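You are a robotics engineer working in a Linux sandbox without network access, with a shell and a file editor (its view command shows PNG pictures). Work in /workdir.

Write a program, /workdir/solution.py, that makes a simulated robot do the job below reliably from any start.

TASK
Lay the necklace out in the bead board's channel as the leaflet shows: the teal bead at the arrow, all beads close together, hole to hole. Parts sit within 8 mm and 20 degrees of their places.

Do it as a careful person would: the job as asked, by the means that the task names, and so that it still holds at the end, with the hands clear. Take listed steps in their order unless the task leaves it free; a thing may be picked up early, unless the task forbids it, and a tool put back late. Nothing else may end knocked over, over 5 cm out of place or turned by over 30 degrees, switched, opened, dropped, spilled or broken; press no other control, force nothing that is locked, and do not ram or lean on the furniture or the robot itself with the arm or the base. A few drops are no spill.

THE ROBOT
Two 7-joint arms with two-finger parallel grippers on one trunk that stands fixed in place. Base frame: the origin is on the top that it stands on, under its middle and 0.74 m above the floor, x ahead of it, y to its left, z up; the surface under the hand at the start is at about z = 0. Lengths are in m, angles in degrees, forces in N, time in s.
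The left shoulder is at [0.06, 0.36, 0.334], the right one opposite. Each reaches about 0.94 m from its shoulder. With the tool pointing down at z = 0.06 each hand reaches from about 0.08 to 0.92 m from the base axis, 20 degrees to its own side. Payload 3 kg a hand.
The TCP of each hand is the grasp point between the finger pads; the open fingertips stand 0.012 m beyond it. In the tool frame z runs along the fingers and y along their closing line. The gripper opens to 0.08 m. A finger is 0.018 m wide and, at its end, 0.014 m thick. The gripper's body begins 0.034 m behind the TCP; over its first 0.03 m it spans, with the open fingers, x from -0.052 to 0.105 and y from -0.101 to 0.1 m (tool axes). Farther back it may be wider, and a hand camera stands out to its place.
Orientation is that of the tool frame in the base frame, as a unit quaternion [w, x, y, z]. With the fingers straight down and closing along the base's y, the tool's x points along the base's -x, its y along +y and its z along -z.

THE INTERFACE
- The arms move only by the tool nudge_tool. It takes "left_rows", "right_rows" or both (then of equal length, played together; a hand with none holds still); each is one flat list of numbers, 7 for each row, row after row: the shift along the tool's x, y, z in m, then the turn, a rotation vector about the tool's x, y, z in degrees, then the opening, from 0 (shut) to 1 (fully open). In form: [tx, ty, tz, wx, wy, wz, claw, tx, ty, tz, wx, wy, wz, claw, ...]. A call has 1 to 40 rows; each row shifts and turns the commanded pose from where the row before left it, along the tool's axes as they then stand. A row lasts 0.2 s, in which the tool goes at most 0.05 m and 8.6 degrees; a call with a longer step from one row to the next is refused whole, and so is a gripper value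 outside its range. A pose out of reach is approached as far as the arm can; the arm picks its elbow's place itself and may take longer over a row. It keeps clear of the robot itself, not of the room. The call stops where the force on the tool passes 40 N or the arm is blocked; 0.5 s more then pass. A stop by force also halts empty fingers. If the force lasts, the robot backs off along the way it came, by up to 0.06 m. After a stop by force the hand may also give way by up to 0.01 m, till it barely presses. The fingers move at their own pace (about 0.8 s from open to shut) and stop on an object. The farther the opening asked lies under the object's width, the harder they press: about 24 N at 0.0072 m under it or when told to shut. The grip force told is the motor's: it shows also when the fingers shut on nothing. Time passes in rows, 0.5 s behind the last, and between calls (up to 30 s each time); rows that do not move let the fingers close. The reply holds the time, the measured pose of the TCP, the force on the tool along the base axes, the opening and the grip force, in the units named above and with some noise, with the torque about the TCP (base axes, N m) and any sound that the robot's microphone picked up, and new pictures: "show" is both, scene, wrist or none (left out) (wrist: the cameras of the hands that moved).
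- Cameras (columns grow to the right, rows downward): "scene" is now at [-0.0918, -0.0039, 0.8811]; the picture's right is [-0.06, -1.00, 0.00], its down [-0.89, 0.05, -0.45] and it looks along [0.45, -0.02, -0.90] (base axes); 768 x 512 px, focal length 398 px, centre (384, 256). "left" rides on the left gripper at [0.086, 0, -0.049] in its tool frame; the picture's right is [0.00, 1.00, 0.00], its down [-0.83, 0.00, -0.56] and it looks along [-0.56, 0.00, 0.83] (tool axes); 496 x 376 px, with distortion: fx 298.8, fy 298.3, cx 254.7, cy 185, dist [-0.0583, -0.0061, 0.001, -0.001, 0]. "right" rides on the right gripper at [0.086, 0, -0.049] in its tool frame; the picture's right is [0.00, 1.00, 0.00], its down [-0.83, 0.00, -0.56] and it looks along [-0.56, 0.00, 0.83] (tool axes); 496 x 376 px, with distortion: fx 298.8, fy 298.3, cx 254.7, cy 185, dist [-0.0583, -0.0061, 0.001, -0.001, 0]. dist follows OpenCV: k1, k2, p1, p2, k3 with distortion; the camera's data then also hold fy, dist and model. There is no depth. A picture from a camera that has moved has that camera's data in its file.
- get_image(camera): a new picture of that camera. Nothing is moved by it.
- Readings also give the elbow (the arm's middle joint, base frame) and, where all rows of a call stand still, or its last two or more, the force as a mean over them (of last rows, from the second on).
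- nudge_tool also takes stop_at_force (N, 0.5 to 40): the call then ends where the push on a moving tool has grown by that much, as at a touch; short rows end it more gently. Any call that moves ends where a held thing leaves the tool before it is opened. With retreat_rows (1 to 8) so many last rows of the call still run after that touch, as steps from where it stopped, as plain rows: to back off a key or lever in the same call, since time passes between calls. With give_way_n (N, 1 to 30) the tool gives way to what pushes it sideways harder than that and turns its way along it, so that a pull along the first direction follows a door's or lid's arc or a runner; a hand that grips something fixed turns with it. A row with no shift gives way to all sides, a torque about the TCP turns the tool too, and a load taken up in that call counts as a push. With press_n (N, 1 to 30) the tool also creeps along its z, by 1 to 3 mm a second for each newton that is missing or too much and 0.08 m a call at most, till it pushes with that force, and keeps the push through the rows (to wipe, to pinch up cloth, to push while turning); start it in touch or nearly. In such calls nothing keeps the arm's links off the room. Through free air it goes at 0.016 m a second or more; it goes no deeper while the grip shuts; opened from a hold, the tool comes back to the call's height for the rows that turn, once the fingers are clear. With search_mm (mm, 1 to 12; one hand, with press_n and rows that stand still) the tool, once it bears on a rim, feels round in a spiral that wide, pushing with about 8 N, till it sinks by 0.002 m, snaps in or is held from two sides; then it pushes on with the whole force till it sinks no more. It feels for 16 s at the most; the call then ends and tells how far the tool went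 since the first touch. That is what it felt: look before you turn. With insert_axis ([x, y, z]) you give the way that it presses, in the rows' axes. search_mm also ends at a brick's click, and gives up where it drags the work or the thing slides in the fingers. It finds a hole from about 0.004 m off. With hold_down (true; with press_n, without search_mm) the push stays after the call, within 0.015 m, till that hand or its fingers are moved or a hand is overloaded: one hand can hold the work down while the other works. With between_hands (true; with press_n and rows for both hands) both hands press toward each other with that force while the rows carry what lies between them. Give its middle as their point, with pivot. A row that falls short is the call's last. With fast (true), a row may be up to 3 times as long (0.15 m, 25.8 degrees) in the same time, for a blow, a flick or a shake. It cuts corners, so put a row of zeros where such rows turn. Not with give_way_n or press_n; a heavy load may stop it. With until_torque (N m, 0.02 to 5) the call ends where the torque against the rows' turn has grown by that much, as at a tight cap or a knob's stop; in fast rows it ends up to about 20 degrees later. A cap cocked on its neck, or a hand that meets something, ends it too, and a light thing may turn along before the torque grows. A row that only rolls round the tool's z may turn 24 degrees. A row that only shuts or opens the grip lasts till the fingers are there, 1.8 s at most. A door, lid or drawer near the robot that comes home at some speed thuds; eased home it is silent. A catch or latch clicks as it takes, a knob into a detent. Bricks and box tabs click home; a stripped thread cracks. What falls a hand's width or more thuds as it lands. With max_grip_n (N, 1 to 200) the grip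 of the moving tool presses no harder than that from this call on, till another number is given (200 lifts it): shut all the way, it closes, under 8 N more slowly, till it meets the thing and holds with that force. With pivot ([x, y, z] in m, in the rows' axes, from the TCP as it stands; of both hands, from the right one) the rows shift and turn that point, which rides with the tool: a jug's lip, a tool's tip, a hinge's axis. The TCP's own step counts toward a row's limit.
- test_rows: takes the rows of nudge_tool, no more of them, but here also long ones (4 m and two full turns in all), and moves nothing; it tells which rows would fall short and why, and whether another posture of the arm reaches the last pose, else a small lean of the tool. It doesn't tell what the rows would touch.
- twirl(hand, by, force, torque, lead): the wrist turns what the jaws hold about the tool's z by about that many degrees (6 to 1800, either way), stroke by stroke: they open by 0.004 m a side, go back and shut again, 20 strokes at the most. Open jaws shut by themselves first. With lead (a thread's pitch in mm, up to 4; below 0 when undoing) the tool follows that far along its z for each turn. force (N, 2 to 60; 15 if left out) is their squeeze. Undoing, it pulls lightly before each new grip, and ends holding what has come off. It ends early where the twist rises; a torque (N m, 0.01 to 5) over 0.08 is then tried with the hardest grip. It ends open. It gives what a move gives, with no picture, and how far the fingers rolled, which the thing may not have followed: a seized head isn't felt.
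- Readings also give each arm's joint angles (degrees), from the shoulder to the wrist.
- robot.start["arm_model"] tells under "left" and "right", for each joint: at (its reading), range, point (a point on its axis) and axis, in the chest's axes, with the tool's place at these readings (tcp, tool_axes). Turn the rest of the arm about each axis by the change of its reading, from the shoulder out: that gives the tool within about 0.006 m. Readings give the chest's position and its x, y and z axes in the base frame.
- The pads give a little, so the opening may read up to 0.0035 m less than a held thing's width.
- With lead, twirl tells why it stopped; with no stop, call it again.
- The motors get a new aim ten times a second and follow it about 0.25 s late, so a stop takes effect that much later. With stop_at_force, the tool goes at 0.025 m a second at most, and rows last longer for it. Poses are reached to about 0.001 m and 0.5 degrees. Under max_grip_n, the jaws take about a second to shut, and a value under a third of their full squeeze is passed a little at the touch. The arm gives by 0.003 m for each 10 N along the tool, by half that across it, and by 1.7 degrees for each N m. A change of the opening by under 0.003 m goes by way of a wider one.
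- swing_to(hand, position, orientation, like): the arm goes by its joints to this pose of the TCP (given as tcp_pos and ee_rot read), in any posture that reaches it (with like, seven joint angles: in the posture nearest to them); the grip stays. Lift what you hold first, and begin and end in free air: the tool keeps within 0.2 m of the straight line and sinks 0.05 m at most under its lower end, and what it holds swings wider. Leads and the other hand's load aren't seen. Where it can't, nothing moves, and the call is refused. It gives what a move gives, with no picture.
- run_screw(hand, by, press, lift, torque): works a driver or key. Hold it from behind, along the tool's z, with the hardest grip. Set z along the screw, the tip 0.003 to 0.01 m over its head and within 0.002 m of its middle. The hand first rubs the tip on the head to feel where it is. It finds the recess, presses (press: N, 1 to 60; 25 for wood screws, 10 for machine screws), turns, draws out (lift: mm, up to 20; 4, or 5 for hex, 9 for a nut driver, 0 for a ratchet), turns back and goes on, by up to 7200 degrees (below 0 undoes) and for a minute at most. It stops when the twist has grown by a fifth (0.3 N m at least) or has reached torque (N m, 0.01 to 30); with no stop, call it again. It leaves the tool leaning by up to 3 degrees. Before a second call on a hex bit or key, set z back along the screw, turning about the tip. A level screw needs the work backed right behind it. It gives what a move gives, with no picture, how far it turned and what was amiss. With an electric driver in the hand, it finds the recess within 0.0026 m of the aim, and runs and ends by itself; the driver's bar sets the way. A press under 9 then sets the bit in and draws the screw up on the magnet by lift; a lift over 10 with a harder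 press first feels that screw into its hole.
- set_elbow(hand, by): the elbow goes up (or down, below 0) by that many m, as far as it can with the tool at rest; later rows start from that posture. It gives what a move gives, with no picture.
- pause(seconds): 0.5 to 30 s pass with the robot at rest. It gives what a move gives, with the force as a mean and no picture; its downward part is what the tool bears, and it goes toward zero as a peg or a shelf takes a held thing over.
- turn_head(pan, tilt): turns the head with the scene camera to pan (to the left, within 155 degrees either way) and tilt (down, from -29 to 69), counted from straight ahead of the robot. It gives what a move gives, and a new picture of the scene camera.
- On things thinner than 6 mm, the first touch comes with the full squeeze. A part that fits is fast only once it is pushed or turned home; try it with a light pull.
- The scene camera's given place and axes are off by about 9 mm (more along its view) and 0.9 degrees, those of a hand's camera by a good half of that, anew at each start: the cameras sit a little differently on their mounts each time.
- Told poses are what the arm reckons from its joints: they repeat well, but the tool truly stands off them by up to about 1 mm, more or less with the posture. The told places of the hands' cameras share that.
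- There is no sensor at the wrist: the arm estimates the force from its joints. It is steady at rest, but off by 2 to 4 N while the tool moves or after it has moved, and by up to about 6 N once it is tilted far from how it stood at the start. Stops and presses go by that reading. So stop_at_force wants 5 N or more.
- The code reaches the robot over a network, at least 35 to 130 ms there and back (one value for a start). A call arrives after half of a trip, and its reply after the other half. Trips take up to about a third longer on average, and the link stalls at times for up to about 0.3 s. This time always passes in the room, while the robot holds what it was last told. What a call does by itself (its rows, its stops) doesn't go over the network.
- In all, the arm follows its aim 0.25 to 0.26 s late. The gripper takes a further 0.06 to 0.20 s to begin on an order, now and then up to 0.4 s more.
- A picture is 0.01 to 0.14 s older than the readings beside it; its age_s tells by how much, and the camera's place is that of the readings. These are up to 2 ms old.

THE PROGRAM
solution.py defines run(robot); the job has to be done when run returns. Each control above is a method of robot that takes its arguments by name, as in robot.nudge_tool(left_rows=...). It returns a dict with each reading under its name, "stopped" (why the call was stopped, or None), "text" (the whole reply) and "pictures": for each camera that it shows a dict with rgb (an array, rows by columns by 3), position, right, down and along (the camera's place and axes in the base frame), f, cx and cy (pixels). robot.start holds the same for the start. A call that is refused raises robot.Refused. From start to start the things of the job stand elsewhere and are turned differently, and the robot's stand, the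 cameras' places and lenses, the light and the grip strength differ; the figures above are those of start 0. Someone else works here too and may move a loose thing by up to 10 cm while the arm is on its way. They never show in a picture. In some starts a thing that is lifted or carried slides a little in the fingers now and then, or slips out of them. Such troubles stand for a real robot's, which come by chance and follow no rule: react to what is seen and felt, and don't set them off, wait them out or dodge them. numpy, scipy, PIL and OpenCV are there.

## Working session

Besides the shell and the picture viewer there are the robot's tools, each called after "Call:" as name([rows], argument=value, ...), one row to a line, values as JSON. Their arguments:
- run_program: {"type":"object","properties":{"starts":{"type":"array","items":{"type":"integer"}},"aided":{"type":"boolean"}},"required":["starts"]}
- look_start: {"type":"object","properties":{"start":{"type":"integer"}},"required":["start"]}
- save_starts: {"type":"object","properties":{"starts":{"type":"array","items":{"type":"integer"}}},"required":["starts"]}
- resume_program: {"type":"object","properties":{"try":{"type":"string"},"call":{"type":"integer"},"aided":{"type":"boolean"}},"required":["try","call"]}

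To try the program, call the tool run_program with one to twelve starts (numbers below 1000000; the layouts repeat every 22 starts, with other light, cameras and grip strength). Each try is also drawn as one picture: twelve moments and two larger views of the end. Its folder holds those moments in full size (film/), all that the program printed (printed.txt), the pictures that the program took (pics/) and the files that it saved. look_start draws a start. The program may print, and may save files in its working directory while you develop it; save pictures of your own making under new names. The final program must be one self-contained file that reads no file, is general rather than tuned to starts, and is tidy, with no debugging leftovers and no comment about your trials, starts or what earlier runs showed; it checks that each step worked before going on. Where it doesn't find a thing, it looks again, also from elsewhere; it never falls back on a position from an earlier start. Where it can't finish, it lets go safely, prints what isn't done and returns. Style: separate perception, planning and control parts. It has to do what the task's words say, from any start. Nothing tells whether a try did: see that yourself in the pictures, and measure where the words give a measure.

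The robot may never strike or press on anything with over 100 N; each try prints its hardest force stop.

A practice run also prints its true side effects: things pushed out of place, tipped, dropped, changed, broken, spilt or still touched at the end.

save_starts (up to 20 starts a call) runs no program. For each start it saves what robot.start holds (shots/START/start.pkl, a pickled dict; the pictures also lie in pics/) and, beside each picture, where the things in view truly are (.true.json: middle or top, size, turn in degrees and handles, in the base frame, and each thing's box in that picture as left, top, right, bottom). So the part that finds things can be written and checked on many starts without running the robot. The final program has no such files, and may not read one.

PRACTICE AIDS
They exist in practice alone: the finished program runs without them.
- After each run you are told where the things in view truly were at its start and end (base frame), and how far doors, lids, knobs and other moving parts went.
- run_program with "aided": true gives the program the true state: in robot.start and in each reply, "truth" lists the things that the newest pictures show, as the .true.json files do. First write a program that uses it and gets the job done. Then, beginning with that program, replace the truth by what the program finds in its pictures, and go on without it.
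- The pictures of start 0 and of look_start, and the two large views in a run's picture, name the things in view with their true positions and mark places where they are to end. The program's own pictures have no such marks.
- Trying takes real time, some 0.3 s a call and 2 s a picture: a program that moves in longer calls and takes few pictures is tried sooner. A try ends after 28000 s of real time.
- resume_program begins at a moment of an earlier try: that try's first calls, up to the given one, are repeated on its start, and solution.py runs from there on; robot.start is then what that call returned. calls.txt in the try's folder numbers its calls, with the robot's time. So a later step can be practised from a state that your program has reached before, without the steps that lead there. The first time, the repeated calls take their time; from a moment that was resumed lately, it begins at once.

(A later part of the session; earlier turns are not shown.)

```bash
cd /workdir && ls && ls src dev runs && wc -l src/*.py dev/shim.py && cat src/00_head.py src/10_geom.py src/15_bench.py src/20_view.py
```

```text
dev
pics
runs
shots
solution.py
src
start0
util.py
v
dev:
base.py
blobs.pkl
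e_blob.py
e_board.py
e_cal.py
e_cal2.py
e_cast.py
e_fit.py
e_furn.py
e_leaf.py
e_plan.py
e_slots.py
e_spot.py
fitboard.py
fitleaf.py
kin0.py
layouts.pkl
lib.py
mk_survey.py
prep.py
prep9.py
shim.py
show1.py
show2.py
show3.py
show4.py
show5.py
survey.pkl
t1.py
t2.py
t3.py
t4.py
t5.py
t6.py
t7.py
x006.npy

runs:
002_start1
004_start0
005_start0
006_start0
007_start13
007_start14
007_start2
007_start5
008_start0
009_start0
009_start14
009_start9
010_start14
011_start14
012_start14
013_start22
013_start23
013_start24
013_start25
013_start26
013_start27
013_start28
013_start29
013_start30
013_start31
013_start32
014_start33
014_start34
014_start35
014_start36
014_start37
014_start38
014_start39
014_start40
014_start41
014_start42
014_start43
015_start1
015_start16

src:
00_head.py
10_geom.py
15_bench.py
20_view.py
30_board.py
35_furniture.py
40_fit.py
45_spot.py
50_routes.py
55_moves.py
70_control.py
80_job.py
   63 src/00_head.py
  113 src/10_geom.py
  115 src/15_bench.py
  147 src/20_view.py
  146 src/30_board.py
   39 src/35_furniture.py
  188 src/40_fit.py
   57 src/45_spot.py
  115 src/50_routes.py
  228 src/55_moves.py
  120 src/70_control.py
  224 src/80_job.py
   63 dev/shim.py
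 1618 total
"""Lay the leaflet's necklace out in the bead board's channel.

The parts, in order: the job's data, geometry, perception, planning, control
and the job itself.  Lengths are in m and angles in degrees unless noted.
"""
from collections import namedtuple
from dataclasses import dataclass, field
from functools import lru_cache
from heapq import merge
from itertools import islice

import cv2
import numpy as np
from scipy.optimize import least_squares
from scipy.spatial.transform import Rotation

# =============================================================================
# The job's data
# =============================================================================

# half: half the length along the hole; radius: at the waist; face: radius of the flat ends;
# place: arc length from the arrow, as the leaflet shows it; ribs: how plainly lines run
# along it; tone: its brightness beside the bench, its redness and its yellowness.
Kind = namedtuple("Kind", "name half radius face place ribs tone")
KINDS = [
    Kind("teal", 0.0160, 0.0140, 0.0087, 0.0, 0.1, (-0.25, -0.82, -0.38)),
    Kind("gold", 0.0085, 0.0100, 0.0062, 0.0266, 0.5, (0.03, 0.14, 0.62)),
    Kind("red", 0.0120, 0.0120, 0.0074, 0.0491, 0.1, (-0.55, 0.94, 0.56)),
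    Kind("white", 0.0095, 0.0105, 0.0065, 0.0726, 0.5, (0.32, 0.04, 0.11)),
    Kind("blue", 0.0115, 0.0110, 0.0068, 0.0956, 0.1, (-0.55, -0.18, -0.72)),
    Kind("orange", 0.0095, 0.0100, 0.0062, 0.1186, 0.2, (-0.32, 0.48, 1.23)),
    Kind("green", 0.0105, 0.0095, 0.0059, 0.1403, 0.1, (-0.43, -0.55, 0.26)),
    Kind("purple", 0.0090, 0.0090, 0.0056, 0.1612, 0.2, (-0.45, 0.51, -0.40)),
    Kind("black", 0.0090, 0.0085, 0.0053, 0.1803, 0.1, (-0.93, 0.05, 0.04)),
    Kind("pink", 0.0090, 0.0080, 0.0050, 0.1993, 0.1, (0.0, 0.46, 0.10)),
]
HOLE_RADIUS = 0.0017

# The bead board, in its own frame: the arrow points along -y.
BOARD_HALF = np.array([0.122, 0.1075])
MAT_HALF = np.array([0.112, 0.0975])
MAT_HEIGHT = 0.020
BEND_RADIUS, BEND_CENTRE = 0.085, 0.0125
CHANNEL_DEPTH, SEAT_SLOPE = 0.0035, 1.12    # a bead's middle is SEAT_SLOPE radii above the channel's bottom
ARROW = np.array([[0.0, -0.060], [0.008, -0.0395], [-0.008, -0.0395]])

TRAY_HALF, TRAY_HEIGHT = np.array([0.11, 0.075]), 0.013
LEAFLET_HALF_WIDTH, LEAFLET_HEIGHT, LEAFLET_RUN = 0.21, 0.275, 0.158

# Where the hands don't go: the stores at the back of the bench, and the walls.
BACK_ROW, BACK_ROW_HEIGHT, BACK_WALL, SIDE_WALL, SIDE_WALL_START = 0.60, 0.12, 0.73, 0.60, 0.42

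# The hand, in the tool frame.
CAMERA_MOUNT = np.array([0.086, 0.0, -0.049])
CAMERA_SIGHT = np.array([-0.56, 0.0, 0.83])
FINGER_TIP, FINGER_HALF_WIDTH, FINGER_THICKNESS, FULL_OPENING = 0.012, 0.009, 0.014, 0.08

# The arms.  Twist is the tool's yaw, counted from "camera towards the shoulder".
SIDES = {"left": 1, "right": -1}
SHOULDERS = {side: np.array([0.06, 0.36 * sign, 0.334]) for side, sign in SIDES.items()}
MID_TWIST, TWIST_RANGE = {"left": -45.0, "right": 45.0}, 150.0
WRIST_BACK, WRIST_OFFSET, WRIST_NEAREST, WRIST_FARTHEST = 0.207, 0.088, 0.24, 0.70
REST_JOINTS = [0.0, -38.0, 0.0, 120.0, 0.0, 98.0, 0.0]

# =============================================================================
# Geometry
# =============================================================================

UP = np.array([0.0, 0.0, 1.0])


class Pose(namedtuple("Pose", "p R")):
    """The tool's place and axes, or a whole batch of them."""

    def pick(self, index):
        return Pose(self.p[index], self.R[index])


def unit(v):
    return v / np.linalg.norm(v, axis=-1, keepdims=True)


def wrap(angle):
    return (angle + 180.0) % 360.0 - 180.0


def heading(v):
    return np.degrees(np.arctan2(v[..., 1], v[..., 0]))


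def level(yaw):
    """The level unit vector with this heading."""
    yaw = np.radians(yaw)
    return np.stack([np.cos(yaw), np.sin(yaw), np.zeros_like(yaw)], -1)


def turn(vector):
    """The rotation matrix of a rotation vector in degrees."""
    return cv2.Rodrigues(np.radians(np.asarray(vector, float)))[0]


def turn_between(first, second):
    """The rotation vector, in degrees and in the first frame, that leads to the second."""
    return np.degrees(Rotation.from_matrix(first.T @ second).as_rotvec())


def line_angle(a, b):
    """The angle between two undirected unit vectors."""
    return np.degrees(np.arccos(np.clip(np.abs(a @ b), 0.0, 1.0)))


def tool_axes(yaw, pitch):
    """Fingers down, the camera's side towards yaw; a pitch above 0 lifts the camera's side."""
    yaw, pitch = np.broadcast_arrays(np.asarray(yaw, float), np.radians(pitch))
    ahead, cos, sin = level(yaw), np.cos(pitch)[..., None], np.sin(pitch)[..., None]
    return np.stack([ahead * cos + UP * sin, np.cross(ahead, UP), ahead * sin - UP * cos], -1)


def pose_with(point, in_tool, axes):
    """The tool's pose that has these axes and brings a point of the tool to a point of the room."""
    return Pose(point - np.einsum("...ij,...j->...i", axes, in_tool), axes)


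def shifted(pose, shift):
    return Pose(pose.p + shift, pose.R)


def raised(pose, height):
    return shifted(pose, UP * max(height - pose.p[2], 0.0))


def combinations(*choices):
    """One flat array for each list of choices, together holding every combination."""
    return [values.ravel() for values in np.meshgrid(*choices, indexing="ij")]


def box_distance(local, half):
    """The signed distance of points from a rectangle about the origin."""
    over = np.abs(local) - half
    return np.linalg.norm(np.maximum(over, 0), axis=-1) + np.minimum(over.max(-1), 0)


@dataclass
class Frame:
    """Where a thing that stands level is."""
    origin: np.ndarray
    yaw: float

    @property
    def axes(self):
        return turn([0, 0, self.yaw])

    def to_world(self, points):
        points = np.asarray(points, float)
        return points @ self.axes[:, :points.shape[-1]].T + self.origin

    def to_local(self, points):
        return (np.asarray(points, float) - self.origin) @ self.axes


def channel_point(arc, inset=0.0):
    """Board coordinates at an arc length from the arrow, inset towards the board's middle."""
    arc = np.asarray(arc, float)
    angle = np.clip(arc / BEND_RADIUS, -np.pi / 2, np.pi / 2)
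    straight = np.abs(arc) - np.abs(angle) * BEND_RADIUS
    radius = BEND_RADIUS - inset
    return np.stack([radius * np.sin(angle), BEND_CENTRE - radius * np.cos(angle) + straight], -1)


def channel_yaw(arc):
    return np.degrees(np.clip(arc / BEND_RADIUS, -np.pi / 2, np.pi / 2))


TICK_NUMBERS = np.array([k for k in range(-21, 22) if k])
TICKS = channel_point(TICK_NUMBERS * 0.01, np.where(TICK_NUMBERS % 5 == 0, 0.020, 0.017))



# =============================================================================
# What is known of the bench
# =============================================================================

@dataclass(frozen=True)
class Slot:
    """A bead's place in the channel, on the one (way = 1) or the other (-1) side of the arrow."""
    kind: Kind
    way: int

    @property
    def arc(self):
        return self.way * self.kind.place

    @property
    def name(self):
        return "the %s bead%s" % (self.kind.name, "" if not self.arc else " on the right" if self.way > 0 else " on the left")

    def centre(self, board):
        return board.to_world(np.append(channel_point(self.arc), SEAT_SLOPE * self.kind.radius - CHANNEL_DEPTH))

    def outward(self, board):
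        """The channel's direction here, away from the arrow."""
        return self.way * level(board.yaw + channel_yaw(self.arc))


SLOTS = [Slot(kind, way) for kind in KINDS for way in ((1, -1) if kind.place else (1,))]


@dataclass(eq=False)
class Bead:
    """A bead; its axis is known only after a close look, its slot once it lies there."""
    kind: Kind
    centre: np.ndarray
    axis: np.ndarray = None
    slot: Slot = None

    def distance(self, points):
        offset = points - self.centre
        if self.axis is None:
            return np.linalg.norm(offset, axis=-1) - np.hypot(self.kind.half, self.kind.face) - 0.001
        along = offset @ self.axis
        across = np.linalg.norm(offset - along[..., None] * self.axis, axis=-1)
        return np.maximum(np.abs(along) - self.kind.half, across - girth(self.kind, along))


def girth(kind, along):
    """A bead's radius this far from its waist."""
    return np.sqrt(kind.radius ** 2 - (kind.radius ** 2 - kind.face ** 2) * np.minimum((along / kind.half) ** 2, 1))


def extent(kind, cosine):
    """How far a bead reaches from its middle in a direction with this cosine to its axis."""
    along, cosine = np.linspace(0, kind.half, 8), np.minimum(np.abs(cosine), 1)[..., None]
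    return (along * cosine + girth(kind, along) * np.sqrt(1 - cosine ** 2)).max(-1)


@dataclass
class Bench:
    board: Frame
    leaflet: Frame
    trays: list = field(default_factory=list)
    beads: list = field(default_factory=list)

    def bead_in(self, slot):
        return next((bead for bead in self.beads if bead.slot == slot), None)

    def slabs(self):
        """The board and the trays: their tops' frames and their half sizes."""
        return [(self.board, BOARD_HALF)] + [(tray, TRAY_HALF) for tray in self.trays]

    def ground(self, point):
        """The height of what lies under a point."""
        return max([0.0] + [frame.origin[2] for frame, half in self.slabs()
                            if box_distance(frame.to_local(point)[:2], half) < 0])

    def leaflet_distance(self, points):
        back, aside, up = np.moveaxis(self.leaflet.to_local(points), -1, 0)
        front = (up * LEAFLET_RUN - back * LEAFLET_HEIGHT) / np.hypot(LEAFLET_RUN, LEAFLET_HEIGHT)
        return np.maximum(front, np.maximum(np.abs(aside) - LEAFLET_HALF_WIDTH, up - LEAFLET_HEIGHT))

    def hides(self, point, eye):
        """Whether the leaflet or the robot stands between a point and the eye."""
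        line = np.linspace(point, eye, 40)
        return self.leaflet_distance(line).min() < 0 or robot_distance(line).min() < 0

    def clearance(self, points, without=None):
        """How far points are from everything, less a margin for what isn't known exactly."""
        x, y, z = np.moveaxis(points, -1, 0)
        gap = np.minimum(z, self.leaflet_distance(points) - 0.009)
        gap = np.minimum(gap, np.maximum(BACK_ROW - x, z - BACK_ROW_HEIGHT))
        gap = np.minimum(gap, np.maximum(np.minimum(BACK_WALL - x, SIDE_WALL - np.abs(y)), SIDE_WALL_START - x))
        gap = np.minimum(gap, robot_distance(points))
        for frame, half in self.slabs():
            local = frame.to_local(points)
            gap = np.minimum(gap, np.maximum(box_distance(local[..., :2], half) - 0.0015, local[..., 2]))
        if z.size:
            low, high = points.reshape(-1, 3).min(0), points.reshape(-1, 3).max(0)
            for bead in self.beads:
                if bead is not without and (bead.centre > low - 0.03).all() and (bead.centre < high + 0.03).all():
                    near = (np.abs(x - bead.centre[0]) < 0.035) & (np.abs(y - bead.centre[1]) < 0.035) & (z < 0.07)
                    gap[near] = np.minimum(gap[near], bead.distance(points[near]) - 0.001)
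        return gap


def robot_distance(points):
    """How far points are from the arms' feet and from the head's post."""
    x, y, z = np.moveaxis(points, -1, 0)
    aside = np.abs(y) - SHOULDERS["left"][1]
    column = np.maximum(np.hypot(x - SHOULDERS["left"][0], aside) - 0.074, z - 0.4)
    flange = np.maximum(np.maximum(x - 0.08, np.abs(aside) - 0.097), z - 0.02)
    post = np.hypot(x, y) - np.where(z < 0.02, 0.052, 0.03)
    return np.minimum(np.minimum(column, flange), post)

# =============================================================================
# Perception: pictures
# =============================================================================

@dataclass
class Camera:
    """What has been learnt about a camera: its mounting error and its colour cast."""
    mount: np.ndarray = field(default_factory=lambda: np.zeros(6))
    cast: np.ndarray = field(default_factory=lambda: np.ones(3, np.float32))


class View:
    """A picture with its camera's place; tool and opening tell where the fingers are in it."""

    def __init__(self, picture, camera, tool=None, opening=FULL_OPENING):
        self.rgb = np.asarray(picture["rgb"])[..., :3]
        self.camera, self.tool, self.opening = camera, tool, opening
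        self.told_place = np.array(picture["position"], float)
        u, _, v = np.linalg.svd(np.array([picture[k] for k in ("right", "down", "along")], float).T)
        self.told_axes = u @ v
        self.focal = np.array([picture["f"], picture.get("fy", picture["f"])], float)
        self.centre = np.array([picture["cx"], picture["cy"]], float)
        self.dist = np.array(picture.get("dist", np.zeros(5)), float)
        self.size = np.array(self.rgb.shape[1::-1])

    @property
    def place(self):
        return self.told_place + self.told_axes @ self.camera.mount[:3]

    @property
    def axes(self):
        return self.told_axes @ cv2.Rodrigues(self.camera.mount[3:])[0]

    @property
    def colours(self):
        """The picture without the camera's colour cast."""
        return self.rgb.astype(np.float32) / self.camera.cast

    @property
    def brightness(self):
        return np.median(shades(self.colours[::4, ::4])[..., 0])

    def _distortion(self, x, y):
        k1, k2, p1, p2, k3 = self.dist
        r = np.minimum(x * x + y * y, 2.5)
        return (1 + r * (k1 + r * (k2 + r * k3)),
                2 * p1 * x * y + p2 * (r + 2 * x * x), p1 * (r + 2 * y * y) + 2 * p2 * x * y)

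    def project(self, points):
        local = (points - self.place) @ self.axes
        depth = np.maximum(local[..., 2], 1e-3)
        x, y = local[..., 0] / depth, local[..., 1] / depth
        gain, dx, dy = self._distortion(x, y)
        return np.stack([x * gain + dx, y * gain + dy], -1) * self.focal + self.centre

    def rays(self, pixels):
        seen = (np.asarray(pixels, float) - self.centre) / self.focal
        x, y = seen[..., 0], seen[..., 1]
        for _ in range(6):
            gain, dx, dy = self._distortion(x, y)
            x, y = (seen[..., 0] - dx) / gain, (seen[..., 1] - dy) / gain
        return unit(np.stack([x, y, np.ones_like(x)], -1) @ self.axes.T)

    def at_height(self, pixels, z):
        rays = self.rays(pixels)
        return self.place + rays * ((z - self.place[2]) / np.minimum(rays[..., 2:], -0.05))

    def free_pixels(self):
        """1 where the picture isn't covered by the hand's own fingers."""
        mask = np.ones(self.rgb.shape[:2], np.uint8)
        if self.tool is not None:
            for side in (-1, 1):
                corners = [[x, side * (self.opening / 2 + y), z]
                           for x in (-0.0095, 0.0095) for z, thick in ((0.0125, 0.015), (-0.034, 0.028))
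                           for y in (-0.0003, thick)]
                pixels = self.project(np.array(corners) @ self.tool.R.T + self.tool.p)
                cv2.fillConvexPoly(mask, cv2.convexHull(np.round(pixels).astype(np.int32)), 0)
        return mask

    def resample(self, points, image=None):
        """The picture at a grid of points, and where it has anything to tell."""
        pixels = self.project(points).astype(np.float32)
        image = self.colours if image is None else image
        values = cv2.remap(image, pixels, None, cv2.INTER_CUBIC, borderMode=cv2.BORDER_REPLICATE)
        valid = cv2.remap(self.free_pixels(), pixels, None, cv2.INTER_NEAREST)
        return np.maximum(values, 0), valid > 0

    def sees(self, point, margin=0):
        pixel = self.project(point)
        if (pixel < margin).any() or (pixel > self.size - 1 - margin).any():
            return False
        return bool(self.free_pixels()[int(pixel[1]), int(pixel[0])])


class Plan:
    """A square grid on a level plane, to look at pictures as if from straight above."""

    def __init__(self, low, high, step):
        self.low, self.step = np.array(low, float), step
        self.x, self.y = np.meshgrid(np.arange(low[0], high[0], step), np.arange(low[1], high[1], step))

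    def points(self, z):
        return np.stack([self.x, self.y, np.full_like(self.x, z)], -1)

    def position(self, column, row):
        return self.low + self.step * np.array([column, row], float)


def square_spots(reach, step):
    """A square grid of points, as complex numbers."""
    ticks = np.arange(-round(reach / step), round(reach / step) + 1) * step
    return (ticks + 1j * ticks[:, None]).ravel()


def read_spots(image, spots):
    """A square image's values at complex points, counted in pixels from its middle."""
    last = len(image) - 1
    return image[np.clip(spots.imag + (last + 1) / 2, 0, last).astype(int),
                 np.clip(spots.real + (last + 1) / 2, 0, last).astype(int)]


def shades(rgb):
    """Log brightness, redness and yellowness; shade changes only the first."""
    logs = np.log(np.asarray(rgb, np.float32) + 12.0)
    red, green, blue = logs[..., 0], logs[..., 1], logs[..., 2]
    return np.stack([(red + green + blue) / 3, red - green, (red + green) / 2 - blue], -1)


def best_rectangle(evidence, plan, template, yaws, height):
    """The frame in which template(local xy) best matches the evidence, and its score."""
    ticks = np.arange(-round(0.25 / plan.step), round(0.25 / plan.step) + 1) * plan.step
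    grid = np.stack(np.meshgrid(ticks, ticks), -1)

    def match(yaw):
        kernel = template(grid @ turn([0, 0, yaw])[:2, :2]).astype(np.float32)
        scores = cv2.filter2D(evidence.astype(np.float32), -1, kernel, borderType=cv2.BORDER_CONSTANT)
        _, score, _, cell = cv2.minMaxLoc(scores)
        return Frame(np.append(plan.position(*cell), height), float(yaw)), score

    rough, _ = max(map(match, yaws), key=lambda found: found[1])
    return max(map(match, rough.yaw + np.arange(-2, 2.1, 0.5)), key=lambda found: found[1])


def contrast(inner, outer):
    """A template that gives 1 where the evidence is 1 on inner and -1 on outer."""
    return (inner / inner.sum() - outer / outer.sum()) / 2
```

```bash
cd /workdir && cat src/70_control.py src/80_job.py dev/shim.py
```

```text
# =============================================================================
# Control
# =============================================================================

class Blocked(Exception):
    """An arm didn't get where it was to go."""


class Arm:
    """One arm: moves that are checked on arrival, the fingers and the hand's camera."""

    def __init__(self, robot, side):
        self.robot, self.side, self.camera = robot, side, Camera()
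        self.readings = robot.start
        self.aim = self.pose
        self.claw = 1.0
        self.resting = False

    @property
    def pose(self):
        w, x, y, z = self.readings[self.side + "_ee_rot"]
        return Pose(np.array(self.readings[self.side + "_tcp_pos"], float), Rotation.from_quat([x, y, z, w]).as_matrix())

    @property
    def opening(self):
        return self.readings[self.side + "_opening"]

    @property
    def holding(self):
        return self.claw == 0 and self.opening > 0.008

    @property
    def contorted(self):
        joints = self.readings[self.side + "_joint angles"]
        return abs(joints[2]) > 65 or abs(joints[4]) > 110

    def look(self):
        picture = self.robot.get_image(camera=self.side)["pictures"][self.side]
        return View(picture, self.camera, self.pose, self.opening)

    def _rows(self, steps):
        return {self.side + "_rows": np.column_stack([steps, np.full(len(steps), self.claw)]).ravel().tolist()}

    def can_follow(self, waypoints):
        path = sweep(self.side, [self.aim, *waypoints])
        path = path.pick(np.unique(np.linspace(0, len(path.p) - 1, 41).round().astype(int)))
        try:
            return "every row is in reach" in self.robot.test_rows(**self._rows(steps_between(path)))["text"]
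        except self.robot.Refused:
            return False

    def follow(self, waypoints, step=0.04, **options):
        """Go through the waypoints; raises Blocked unless the tool arrives."""
        self.resting = False
        path = sweep(self.side, [self.aim, *waypoints], step)
        for first in range(0, len(path.p) - 1, 40):
            part = path.pick(np.s_[first:first + 41])
            self.readings = self.robot.nudge_tool(**self._rows(steps_between(part)), **options)
            self._arrive(part.pick(-1))

    def creep(self, waypoints):
        """Go slowly through the waypoints, stopping at a touch."""
        self.follow(waypoints, 0.004, stop_at_force=14)

    def lift(self, height):
        self.follow([shifted(self.aim, UP * height)], 0.012)

    def _arrive(self, goal):
        """Keep track of the commanded pose, from which the next rows count."""
        miss, twist = self.pose.p - goal.p, turn_between(goal.R, self.pose.R)
        if self.readings["stopped"] or np.linalg.norm(miss) > 0.006 or np.linalg.norm(twist) > 3:
            self.aim = self.pose
            raise Blocked(self.readings["stopped"] or "the %s arm fell short" % self.side)
        self.aim = Pose(goal.p + 0.4 * miss, goal.R @ turn(0.4 * twist))

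    def set_opening(self, opening):
        self.claw = min(opening / FULL_OPENING, 1.0)
        self.readings = self.robot.nudge_tool(**self._rows(np.zeros((1, 6))))

    def travel(self, bench, goal, opening=None, held=None):
        """Go to the goal over everything on the bench, setting the fingers meanwhile.  False if there is no way."""
        widest = max(self.opening, opening or 0.0)
        for route in islice(routes(bench, self.side, self.aim, goal, widest, held), 3):
            if self.can_follow(route):
                self.claw = min(opening / FULL_OPENING, 1.0) if opening else self.claw
                self.follow(route)
                return True
        return False

    def look_from(self, bench, poses, opening=None, held=None):
        """A view from the first of the poses that can be reached, or None."""
        return next((self.look() for pose in islice(poses, 4) if self.travel(bench, pose, opening, held)), None)

    def rest(self, bench):
        """Go up out of the way, into a plain posture."""
        if self.resting:
            return
        goal = rest_pose(self.side)
        if not self.travel(bench, goal):
            self._back_out()
        if self.contorted or np.linalg.norm(self.pose.p - goal.p) > 0.01:
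            x, y, z, w = Rotation.from_matrix(goal.R).as_quat().tolist()
            try:
                self.readings = self.robot.swing_to(hand=self.side, position=goal.p.tolist(),
                                                    orientation=[w, x, y, z], like=REST_JOINTS)
            except self.robot.Refused as refusal:
                raise Blocked(str(refusal)) from refusal
            self._arrive(goal)
        self.resting = True

    def _back_out(self):
        """Get the tool high above the bench, stretching a tightly folded arm first."""
        values = to_polar(self.side, raised(self.aim, CARRY_HEIGHT))
        stretched = from_polar(self.side, [max(values[0], 0.37), *values[1:]])
        for route in ([raised(self.aim, 0.36)], [stretched, raised(stretched, 0.36)], [raised(self.aim, 0.2)]):
            if self.can_follow(route):
                return self.follow(route)
        raise Blocked("the %s arm is stuck" % self.side)


# =============================================================================
# The job
# =============================================================================

HOVER, PAD_GIVE, SLIDE = 0.04, 0.0013, 0.003
LEAST_SCORE, SURE_MARGIN = 0.45, 0.04


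class Lost(Exception):
    """A thing isn't where it was thought to be."""


class Job:
    def __init__(self, robot):
        self.robot = robot
        self.arms = {side: Arm(robot, side) for side in SIDES}
        self.arm = self.arms["left"]
        self.bench = None

    def use(self, side):
        """Put this side's arm to work, with the other one out of its way."""
        for arm in self.arms.values():
            if arm.side != side or arm.contorted:
                arm.rest(self.bench)
        self.arm = self.arms[side]
        return self.arm

    # ---- Getting to know the bench ------------------------------------------

    def prepare(self):
        scene = View(self.robot.start["pictures"]["scene"], Camera())
        board = spot_board(scene)
        learn_cast(scene, board)
        self.bench = Bench(board, spot_leaflet([scene], board))
        for side in SIDES:
            arm = self.use(side)
            poses = calibration_poses(side, self.bench.board)
            views = [view for pose in poses if (view := arm.look_from(self.bench, [pose], FULL_OPENING))]
            self.bench.board = calibrate(views, spot_board(views[0]))
            learn_cast(views[0], self.bench.board)
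            say("calibrated", side, self.bench.board, arm.camera)
        self.survey()

    def survey(self):
        """Find the board, the trays, the leaflet and the beads anew."""
        bench, views = self.bench, []
        for side in sorted(SIDES, key=lambda side: side != self.arm.side):
            arm = self.use(side)
            views += [view for pose in survey_poses(side) if (view := arm.look_from(bench, [pose], FULL_OPENING))]
        board = find_board(views, bench.board) or bench.board
        placed = [bead for bead in bench.beads if bead.slot and np.linalg.norm(bead.slot.centre(board) - bead.centre) < 0.006]
        bench.board, bench.trays = board, spot_trays(views)
        bench.leaflet = spot_leaflet(views, board) or bench.leaflet
        seen = [found for view in views for found in sightings(view, bench)]
        bench.beads = reconcile(placed, spot_beads(seen))
        for side in SIDES:
            for x, y in zip(*combinations((0.02, 0.22, 0.42), SIDES[side] * np.array([0.05, 0.25, 0.48]))):
                if len(bench.beads) < len(SLOTS):
                    view = self.use(side).look_from(bench, overview_poses(bench, side, np.array([x, y, 0.02])), FULL_OPENING)
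                    seen += sightings(view, bench) if view else []
                    bench.beads = reconcile(placed, spot_beads(seen))
        say("survey", len(bench.beads), len(placed), bench.board, bench.leaflet)

    def inspect(self, bead, slot, views=()):
        """Look at a bead from close by until its place and its axis are sure."""
        views = list(views)
        sides = sorted(SIDES, key=lambda side: upright_strain(side, bead.centre) + 0.4 * (side != self.arm.side)
                       + 0.5 * upright_strain(side, slot.centre(self.bench.board)))
        while len(views) < 4:
            views.append(self.look_closely(bead, sides, views))
            fit = fit_bead(views, bead.kind, bead.centre, 0.009)
            note("inspect", bead, fit, views)
            if fit.score < LEAST_SCORE:
                raise Lost("a %s bead isn't where it was" % bead.kind.name)
            bead.centre, bead.axis = fit.centre, fit.axis
            if len(views) > 1 and fit.margin > SURE_MARGIN:
                break

    def look_closely(self, bead, sides, earlier):
        for side in sides:
            if next(viewpoints(self.bench, side, bead, self.arms[side].aim, earlier), None):
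                arm = self.use(side)
                view = arm.look_from(self.bench, viewpoints(self.bench, side, bead, arm.aim, earlier), LOOK_OPENING)
                if view:
                    return view
        raise Blocked("no hand gets a look at a %s bead" % bead.kind.name)

    # ---- Moving one bead ------------------------------------------------------

    def choose_move(self, bead, slot):
        """The best move that the arm can make from end to end."""
        for move in plan_moves(self.bench, bead, slot, self.arm.side):
            arm = self.use(move.side)
            there = next(routes(self.bench, move.side, arm.aim, shifted(move.grasp, UP * HOVER), move.opening), None)
            onward = next(routes(self.bench, move.side, shifted(move.grasp, UP * HOVER),
                                 shifted(move.release, UP * HOVER), move.grip.width, bead), None)
            if there and onward and arm.can_follow([*there, move.grasp, *onward, move.release]):
                return move
            say("  refused", move.side, bool(there), bool(onward), self.robot.reply["text"][:200])
        raise Blocked("no hand can take a %s bead" % bead.kind.name)

    def pick(self, bead, move):
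        arm = self.arm
        view = arm.look_from(self.bench, [shifted(move.grasp, UP * HOVER)], move.opening)
        if not view:
            raise Blocked("the %s arm finds no way to a %s bead" % (arm.side, bead.kind.name))
        fit = fit_bead([view], bead.kind, bead.centre, 0.005)
        note("hover", bead, fit, [view])
        if fit.score < LEAST_SCORE or np.linalg.norm(fit.centre - bead.centre) > 0.004:
            raise Lost("a %s bead has moved" % bead.kind.name)
        arm.creep([shifted(move.grasp, (fit.centre - bead.centre) / 2)])
        arm.set_opening(0.0)
        say("  shut", arm.opening + PAD_GIVE - move.grip.width, (arm.pose.p - move.grasp.p) * 1000)
        if abs(arm.opening + PAD_GIVE - move.grip.width) > 0.004:
            arm.set_opening(move.opening)
            raise Lost("the fingers missed a %s bead" % bead.kind.name)
        arm.lift(HOVER)

    def put(self, bead, move):
        arm, bench, slot = self.arm, self.bench, move.slot
        view = arm.look_from(bench, [shifted(move.release, UP * HOVER)], held=bead)
        if not view:
            raise Blocked("the %s arm finds no way to the board" % arm.side)
        board = refit_board(view, bench.board)
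        say("  board", board and (board.origin - bench.board.origin) * 1000, board and board.yaw - bench.board.yaw)
        bench.board = board or bench.board
        held = Bead(bead.kind, arm.pose.p + arm.pose.R @ move.grip.hold, arm.pose.R @ move.grip.axis)
        note("held", held, fit_bead([view], bead.kind, held.centre, 0.008), [view])
        if slot:
            outward = slot.outward(bench.board)
            pitch = np.degrees(np.arcsin(move.release.R[2, 0]))
            release = seat_poses(seat(bench, slot), outward * np.sign(outward @ move.release.R[:, 0]), move.grip, pitch)
            slide = outward * SLIDE * bool(slot.arc)
            arm.creep([shifted(release, slide + UP * 0.025), shifted(release, slide + UP * 0.001), release])
        else:
            arm.creep([move.release])
        say("  down", arm.readings[arm.side + "_force"])
        bead.centre, bead.axis = arm.pose.p + arm.pose.R @ move.grip.hold - UP * RELEASE_HEIGHT, arm.pose.R @ move.grip.axis
        arm.set_opening(arm.opening + PAD_GIVE + 2 * RELEASE_GAP)
        arm.lift(HOVER)

    def check(self, bead, slot, view, lenient=False):
        """Count the bead as placed if it is seen to lie in its slot."""
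        fit = fit_bead([view], bead.kind, slot.centre(self.bench.board), 0.006)
        note("check", bead, fit, [view], slot, self.bench)
        bead.slot = None
        if fit.score > LEAST_SCORE and is_seated(self.bench, slot, fit, lenient):
            bead.centre, bead.axis = fit.centre, fit.axis
        else:
            self.inspect(bead, slot, [view])
        bead.slot = slot if is_seated(self.bench, slot, bead, lenient) else None

    # ---- The necklace -----------------------------------------------------------

    def fill(self, slot):
        """Bring a bead into the slot, trying again after any mishap."""
        for attempt in range(10):
            try:
                if self.bench.bead_in(slot) or not candidates(self.bench, slot):
                    return
                self.advance(slot, attempt > 3)
            except (Blocked, Lost) as trouble:
                say("TROUBLE", slot.name, repr(trouble))
                self.let_go()
                self.survey()

    def advance(self, slot, lenient):
        """Make one move towards filling the slot."""
        bead = candidates(self.bench, slot)[0]
        bead = [*in_the_way(self.bench, slot, bead), bead][0]
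        self.inspect(bead, slot)
        if bead.kind is slot.kind and is_seated(self.bench, slot, bead, lenient):
            bead.slot = slot
            return
        move = self.choose_move(bead, slot)
        note_move(slot, move)
        self.pick(bead, move)
        self.put(bead, move)
        if move.slot:
            self.check(bead, slot, self.arm.look(), lenient)

    def let_go(self):
        """Open the hand and take it up from whatever it is near."""
        arm = self.arm
        if arm.claw == 0:
            arm.set_opening(arm.opening + PAD_GIVE + 2 * RELEASE_GAP)
        arm.follow([raised(arm.aim, CARRY_HEIGHT)], 0.012)

    def review(self):
        for slot in sorted(SLOTS, key=lambda slot: slot.arc):
            bead = self.bench.bead_in(slot)
            if bead:
                sides = sorted(SIDES, key=lambda side: upright_strain(side, bead.centre) + 2 * (side != self.arm.side))
                view = self.look_closely(bead, sides, [])
                note("review", bead, fit_bead([view], bead.kind, bead.centre, 0.006), [view], slot, self.bench)


def reconcile(placed, spotted):
    """The beads on the bench: those spotted, with what is known of the placed ones.

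    A placed bead that wasn't spotted counts as long as none of its kind turned up elsewhere.
    """
    def same(first, second):
        return np.linalg.norm((first.centre - second.centre)[:2]) < 0.006

    beads = [bead for bead in spotted if not any(same(bead, other) for other in placed)]
    for bead in sorted(placed, key=lambda bead: not any(same(bead, other) for other in spotted)):
        if sum(other.kind is bead.kind for other in beads) < sum(slot.kind is bead.kind for slot in SLOTS):
            beads.append(bead)
    return beads


def run(robot):
    job = Job(robot)
    job.prepare()
    for slot in SLOTS:
        job.fill(slot)
    job.review()
    for arm in job.arms.values():
        arm.rest(job.bench)
    missing = [slot.name for slot in SLOTS if not job.bench.bead_in(slot)]
    print("Not in place: " + ", ".join(missing) if missing else "The necklace is laid out.")


# ---- development shim: logs every call
import pickle as _pickle, time as _time, builtins as _b, traceback as _tb
class _Logger:
    def __init__(s, robot):
        s._r = robot; s.start = robot.start; s.Refused = robot.Refused; s.f = open('calls.pkl', 'wb'); s.n = 0; s.t = 0; s.pics = 0; s.truth = []
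        s._put('start', {}, robot.start)
    def _put(s, name, kw, r):
        if isinstance(r, dict):
            r = dict(r); s.t = r.get('time', s.t); s.truth = r.get('truth') or s.truth
            r['pictures'] = {k: dict(p, rgb=cv2.imencode('.jpg', np.asarray(p['rgb']), [1, 97])[1]) for k, p in (r.get('pictures') or {}).items()}
        _pickle.dump((name, kw, r), s.f); s.f.flush()
    def __getattr__(s, name):
        def call(**kw):
            s.n += 1
            try: r = getattr(s._r, name)(**kw)
            except s._r.Refused as e:
                s._put(name, kw, 'REFUSED ' + str(e)); say('REFUSED', name, e); raise
            s._put(name, kw, r); s.reply = r
            if r.get('stopped'): say('STOPPED', r['stopped'])
            return r
        return call
_LOG = open('log.txt', 'w'); _NOTES = open('notes.pkl', 'wb')
def say(*a):
    with np.printoptions(precision=4, suppress=True):
        _b.print('[%d %.0f]' % (_R.n, _R.t), *a, file=_LOG, flush=True)
_look = Arm.look
def _tagged(self):
    v = _look(self); v.call = _R.n; v.side = self.side; return v
Arm.look = _tagged
def note(what, bead, fit, views, slot=None, bench=None):
    T = [t for t in _R.truth if bead.kind.name in t['name']]
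    t = min(T, key=lambda t: np.linalg.norm(t['centre'] - fit.centre), default=None)
    if t is not None and np.linalg.norm(t['centre'] - fit.centre) > 0.03: t = None
    f = lambda v: '(%.1f %.1f %.1f)' % tuple(v * 1000)
    s = '  %s %s %s n%d sc %.2f m %.2f d%s' % (what, bead.kind.name, views[-1].side[0], len(views), fit.score, fit.margin, f(fit.centre - bead.centre))
    if bead.axis is not None: s += ' da %.0f' % line_angle(fit.axis, bead.axis)
    s += ' el %.0f' % np.degrees(np.arcsin(abs(fit.axis[2])))
    if t: s += ' | err%s yaw %.0f' % (f(fit.centre - t['centre']), (heading(fit.axis) - t['yaw'] + 90) % 180 - 90)
    if slot:
        o = slot.outward(bench.board); d = fit.centre - slot.centre(bench.board)
        s += ' | along %.1f across %.1f angle %.0f' % (d @ o * 1000, np.cross(o, d)[2] * 1000, line_angle(fit.axis, o))
    say(s)
    _pickle.dump(dict(what=what, kind=bead.kind.name, centre=bead.centre, axis=bead.axis, fit=tuple(fit), truth=t, call=_R.n,
                      views=[(v.call, v.side, v.camera.mount, v.camera.cast) for v in views],
                      slot=slot and (slot.way, slot.centre(bench.board), slot.outward(bench.board))), _NOTES); _NOTES.flush()
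def note_move(slot, m):
    p = lambda P: round(np.degrees(np.arcsin(P.R[2, 0])))
    say('MOVE', slot.name, '' if m.slot else 'VIA MAT', '%s g%d r%d k%d a%.0f d%.0f' % (m.side[0], p(m.grasp), p(m.release), round(np.degrees(np.arcsin(abs(m.grip.axis[1])))), m.grip.hold[0] * 1e3, (FINGER_TIP - m.grip.hold[2]) * 1e3), m.grasp.p)
_survey = Job.survey
def _survey_blind(self):
    if 'truth' in _R.start and not getattr(self, '_blind', 0):
        self._blind = 1; _R.turn_head(pan=150, tilt=-25)
    _survey(self)
Job.survey = _survey_blind
_inner = run
def run(robot):
    global _R
    _R = _Logger(robot)
    try: _inner(_R)
    except Exception:
        say(_tb.format_exc()); raise
```

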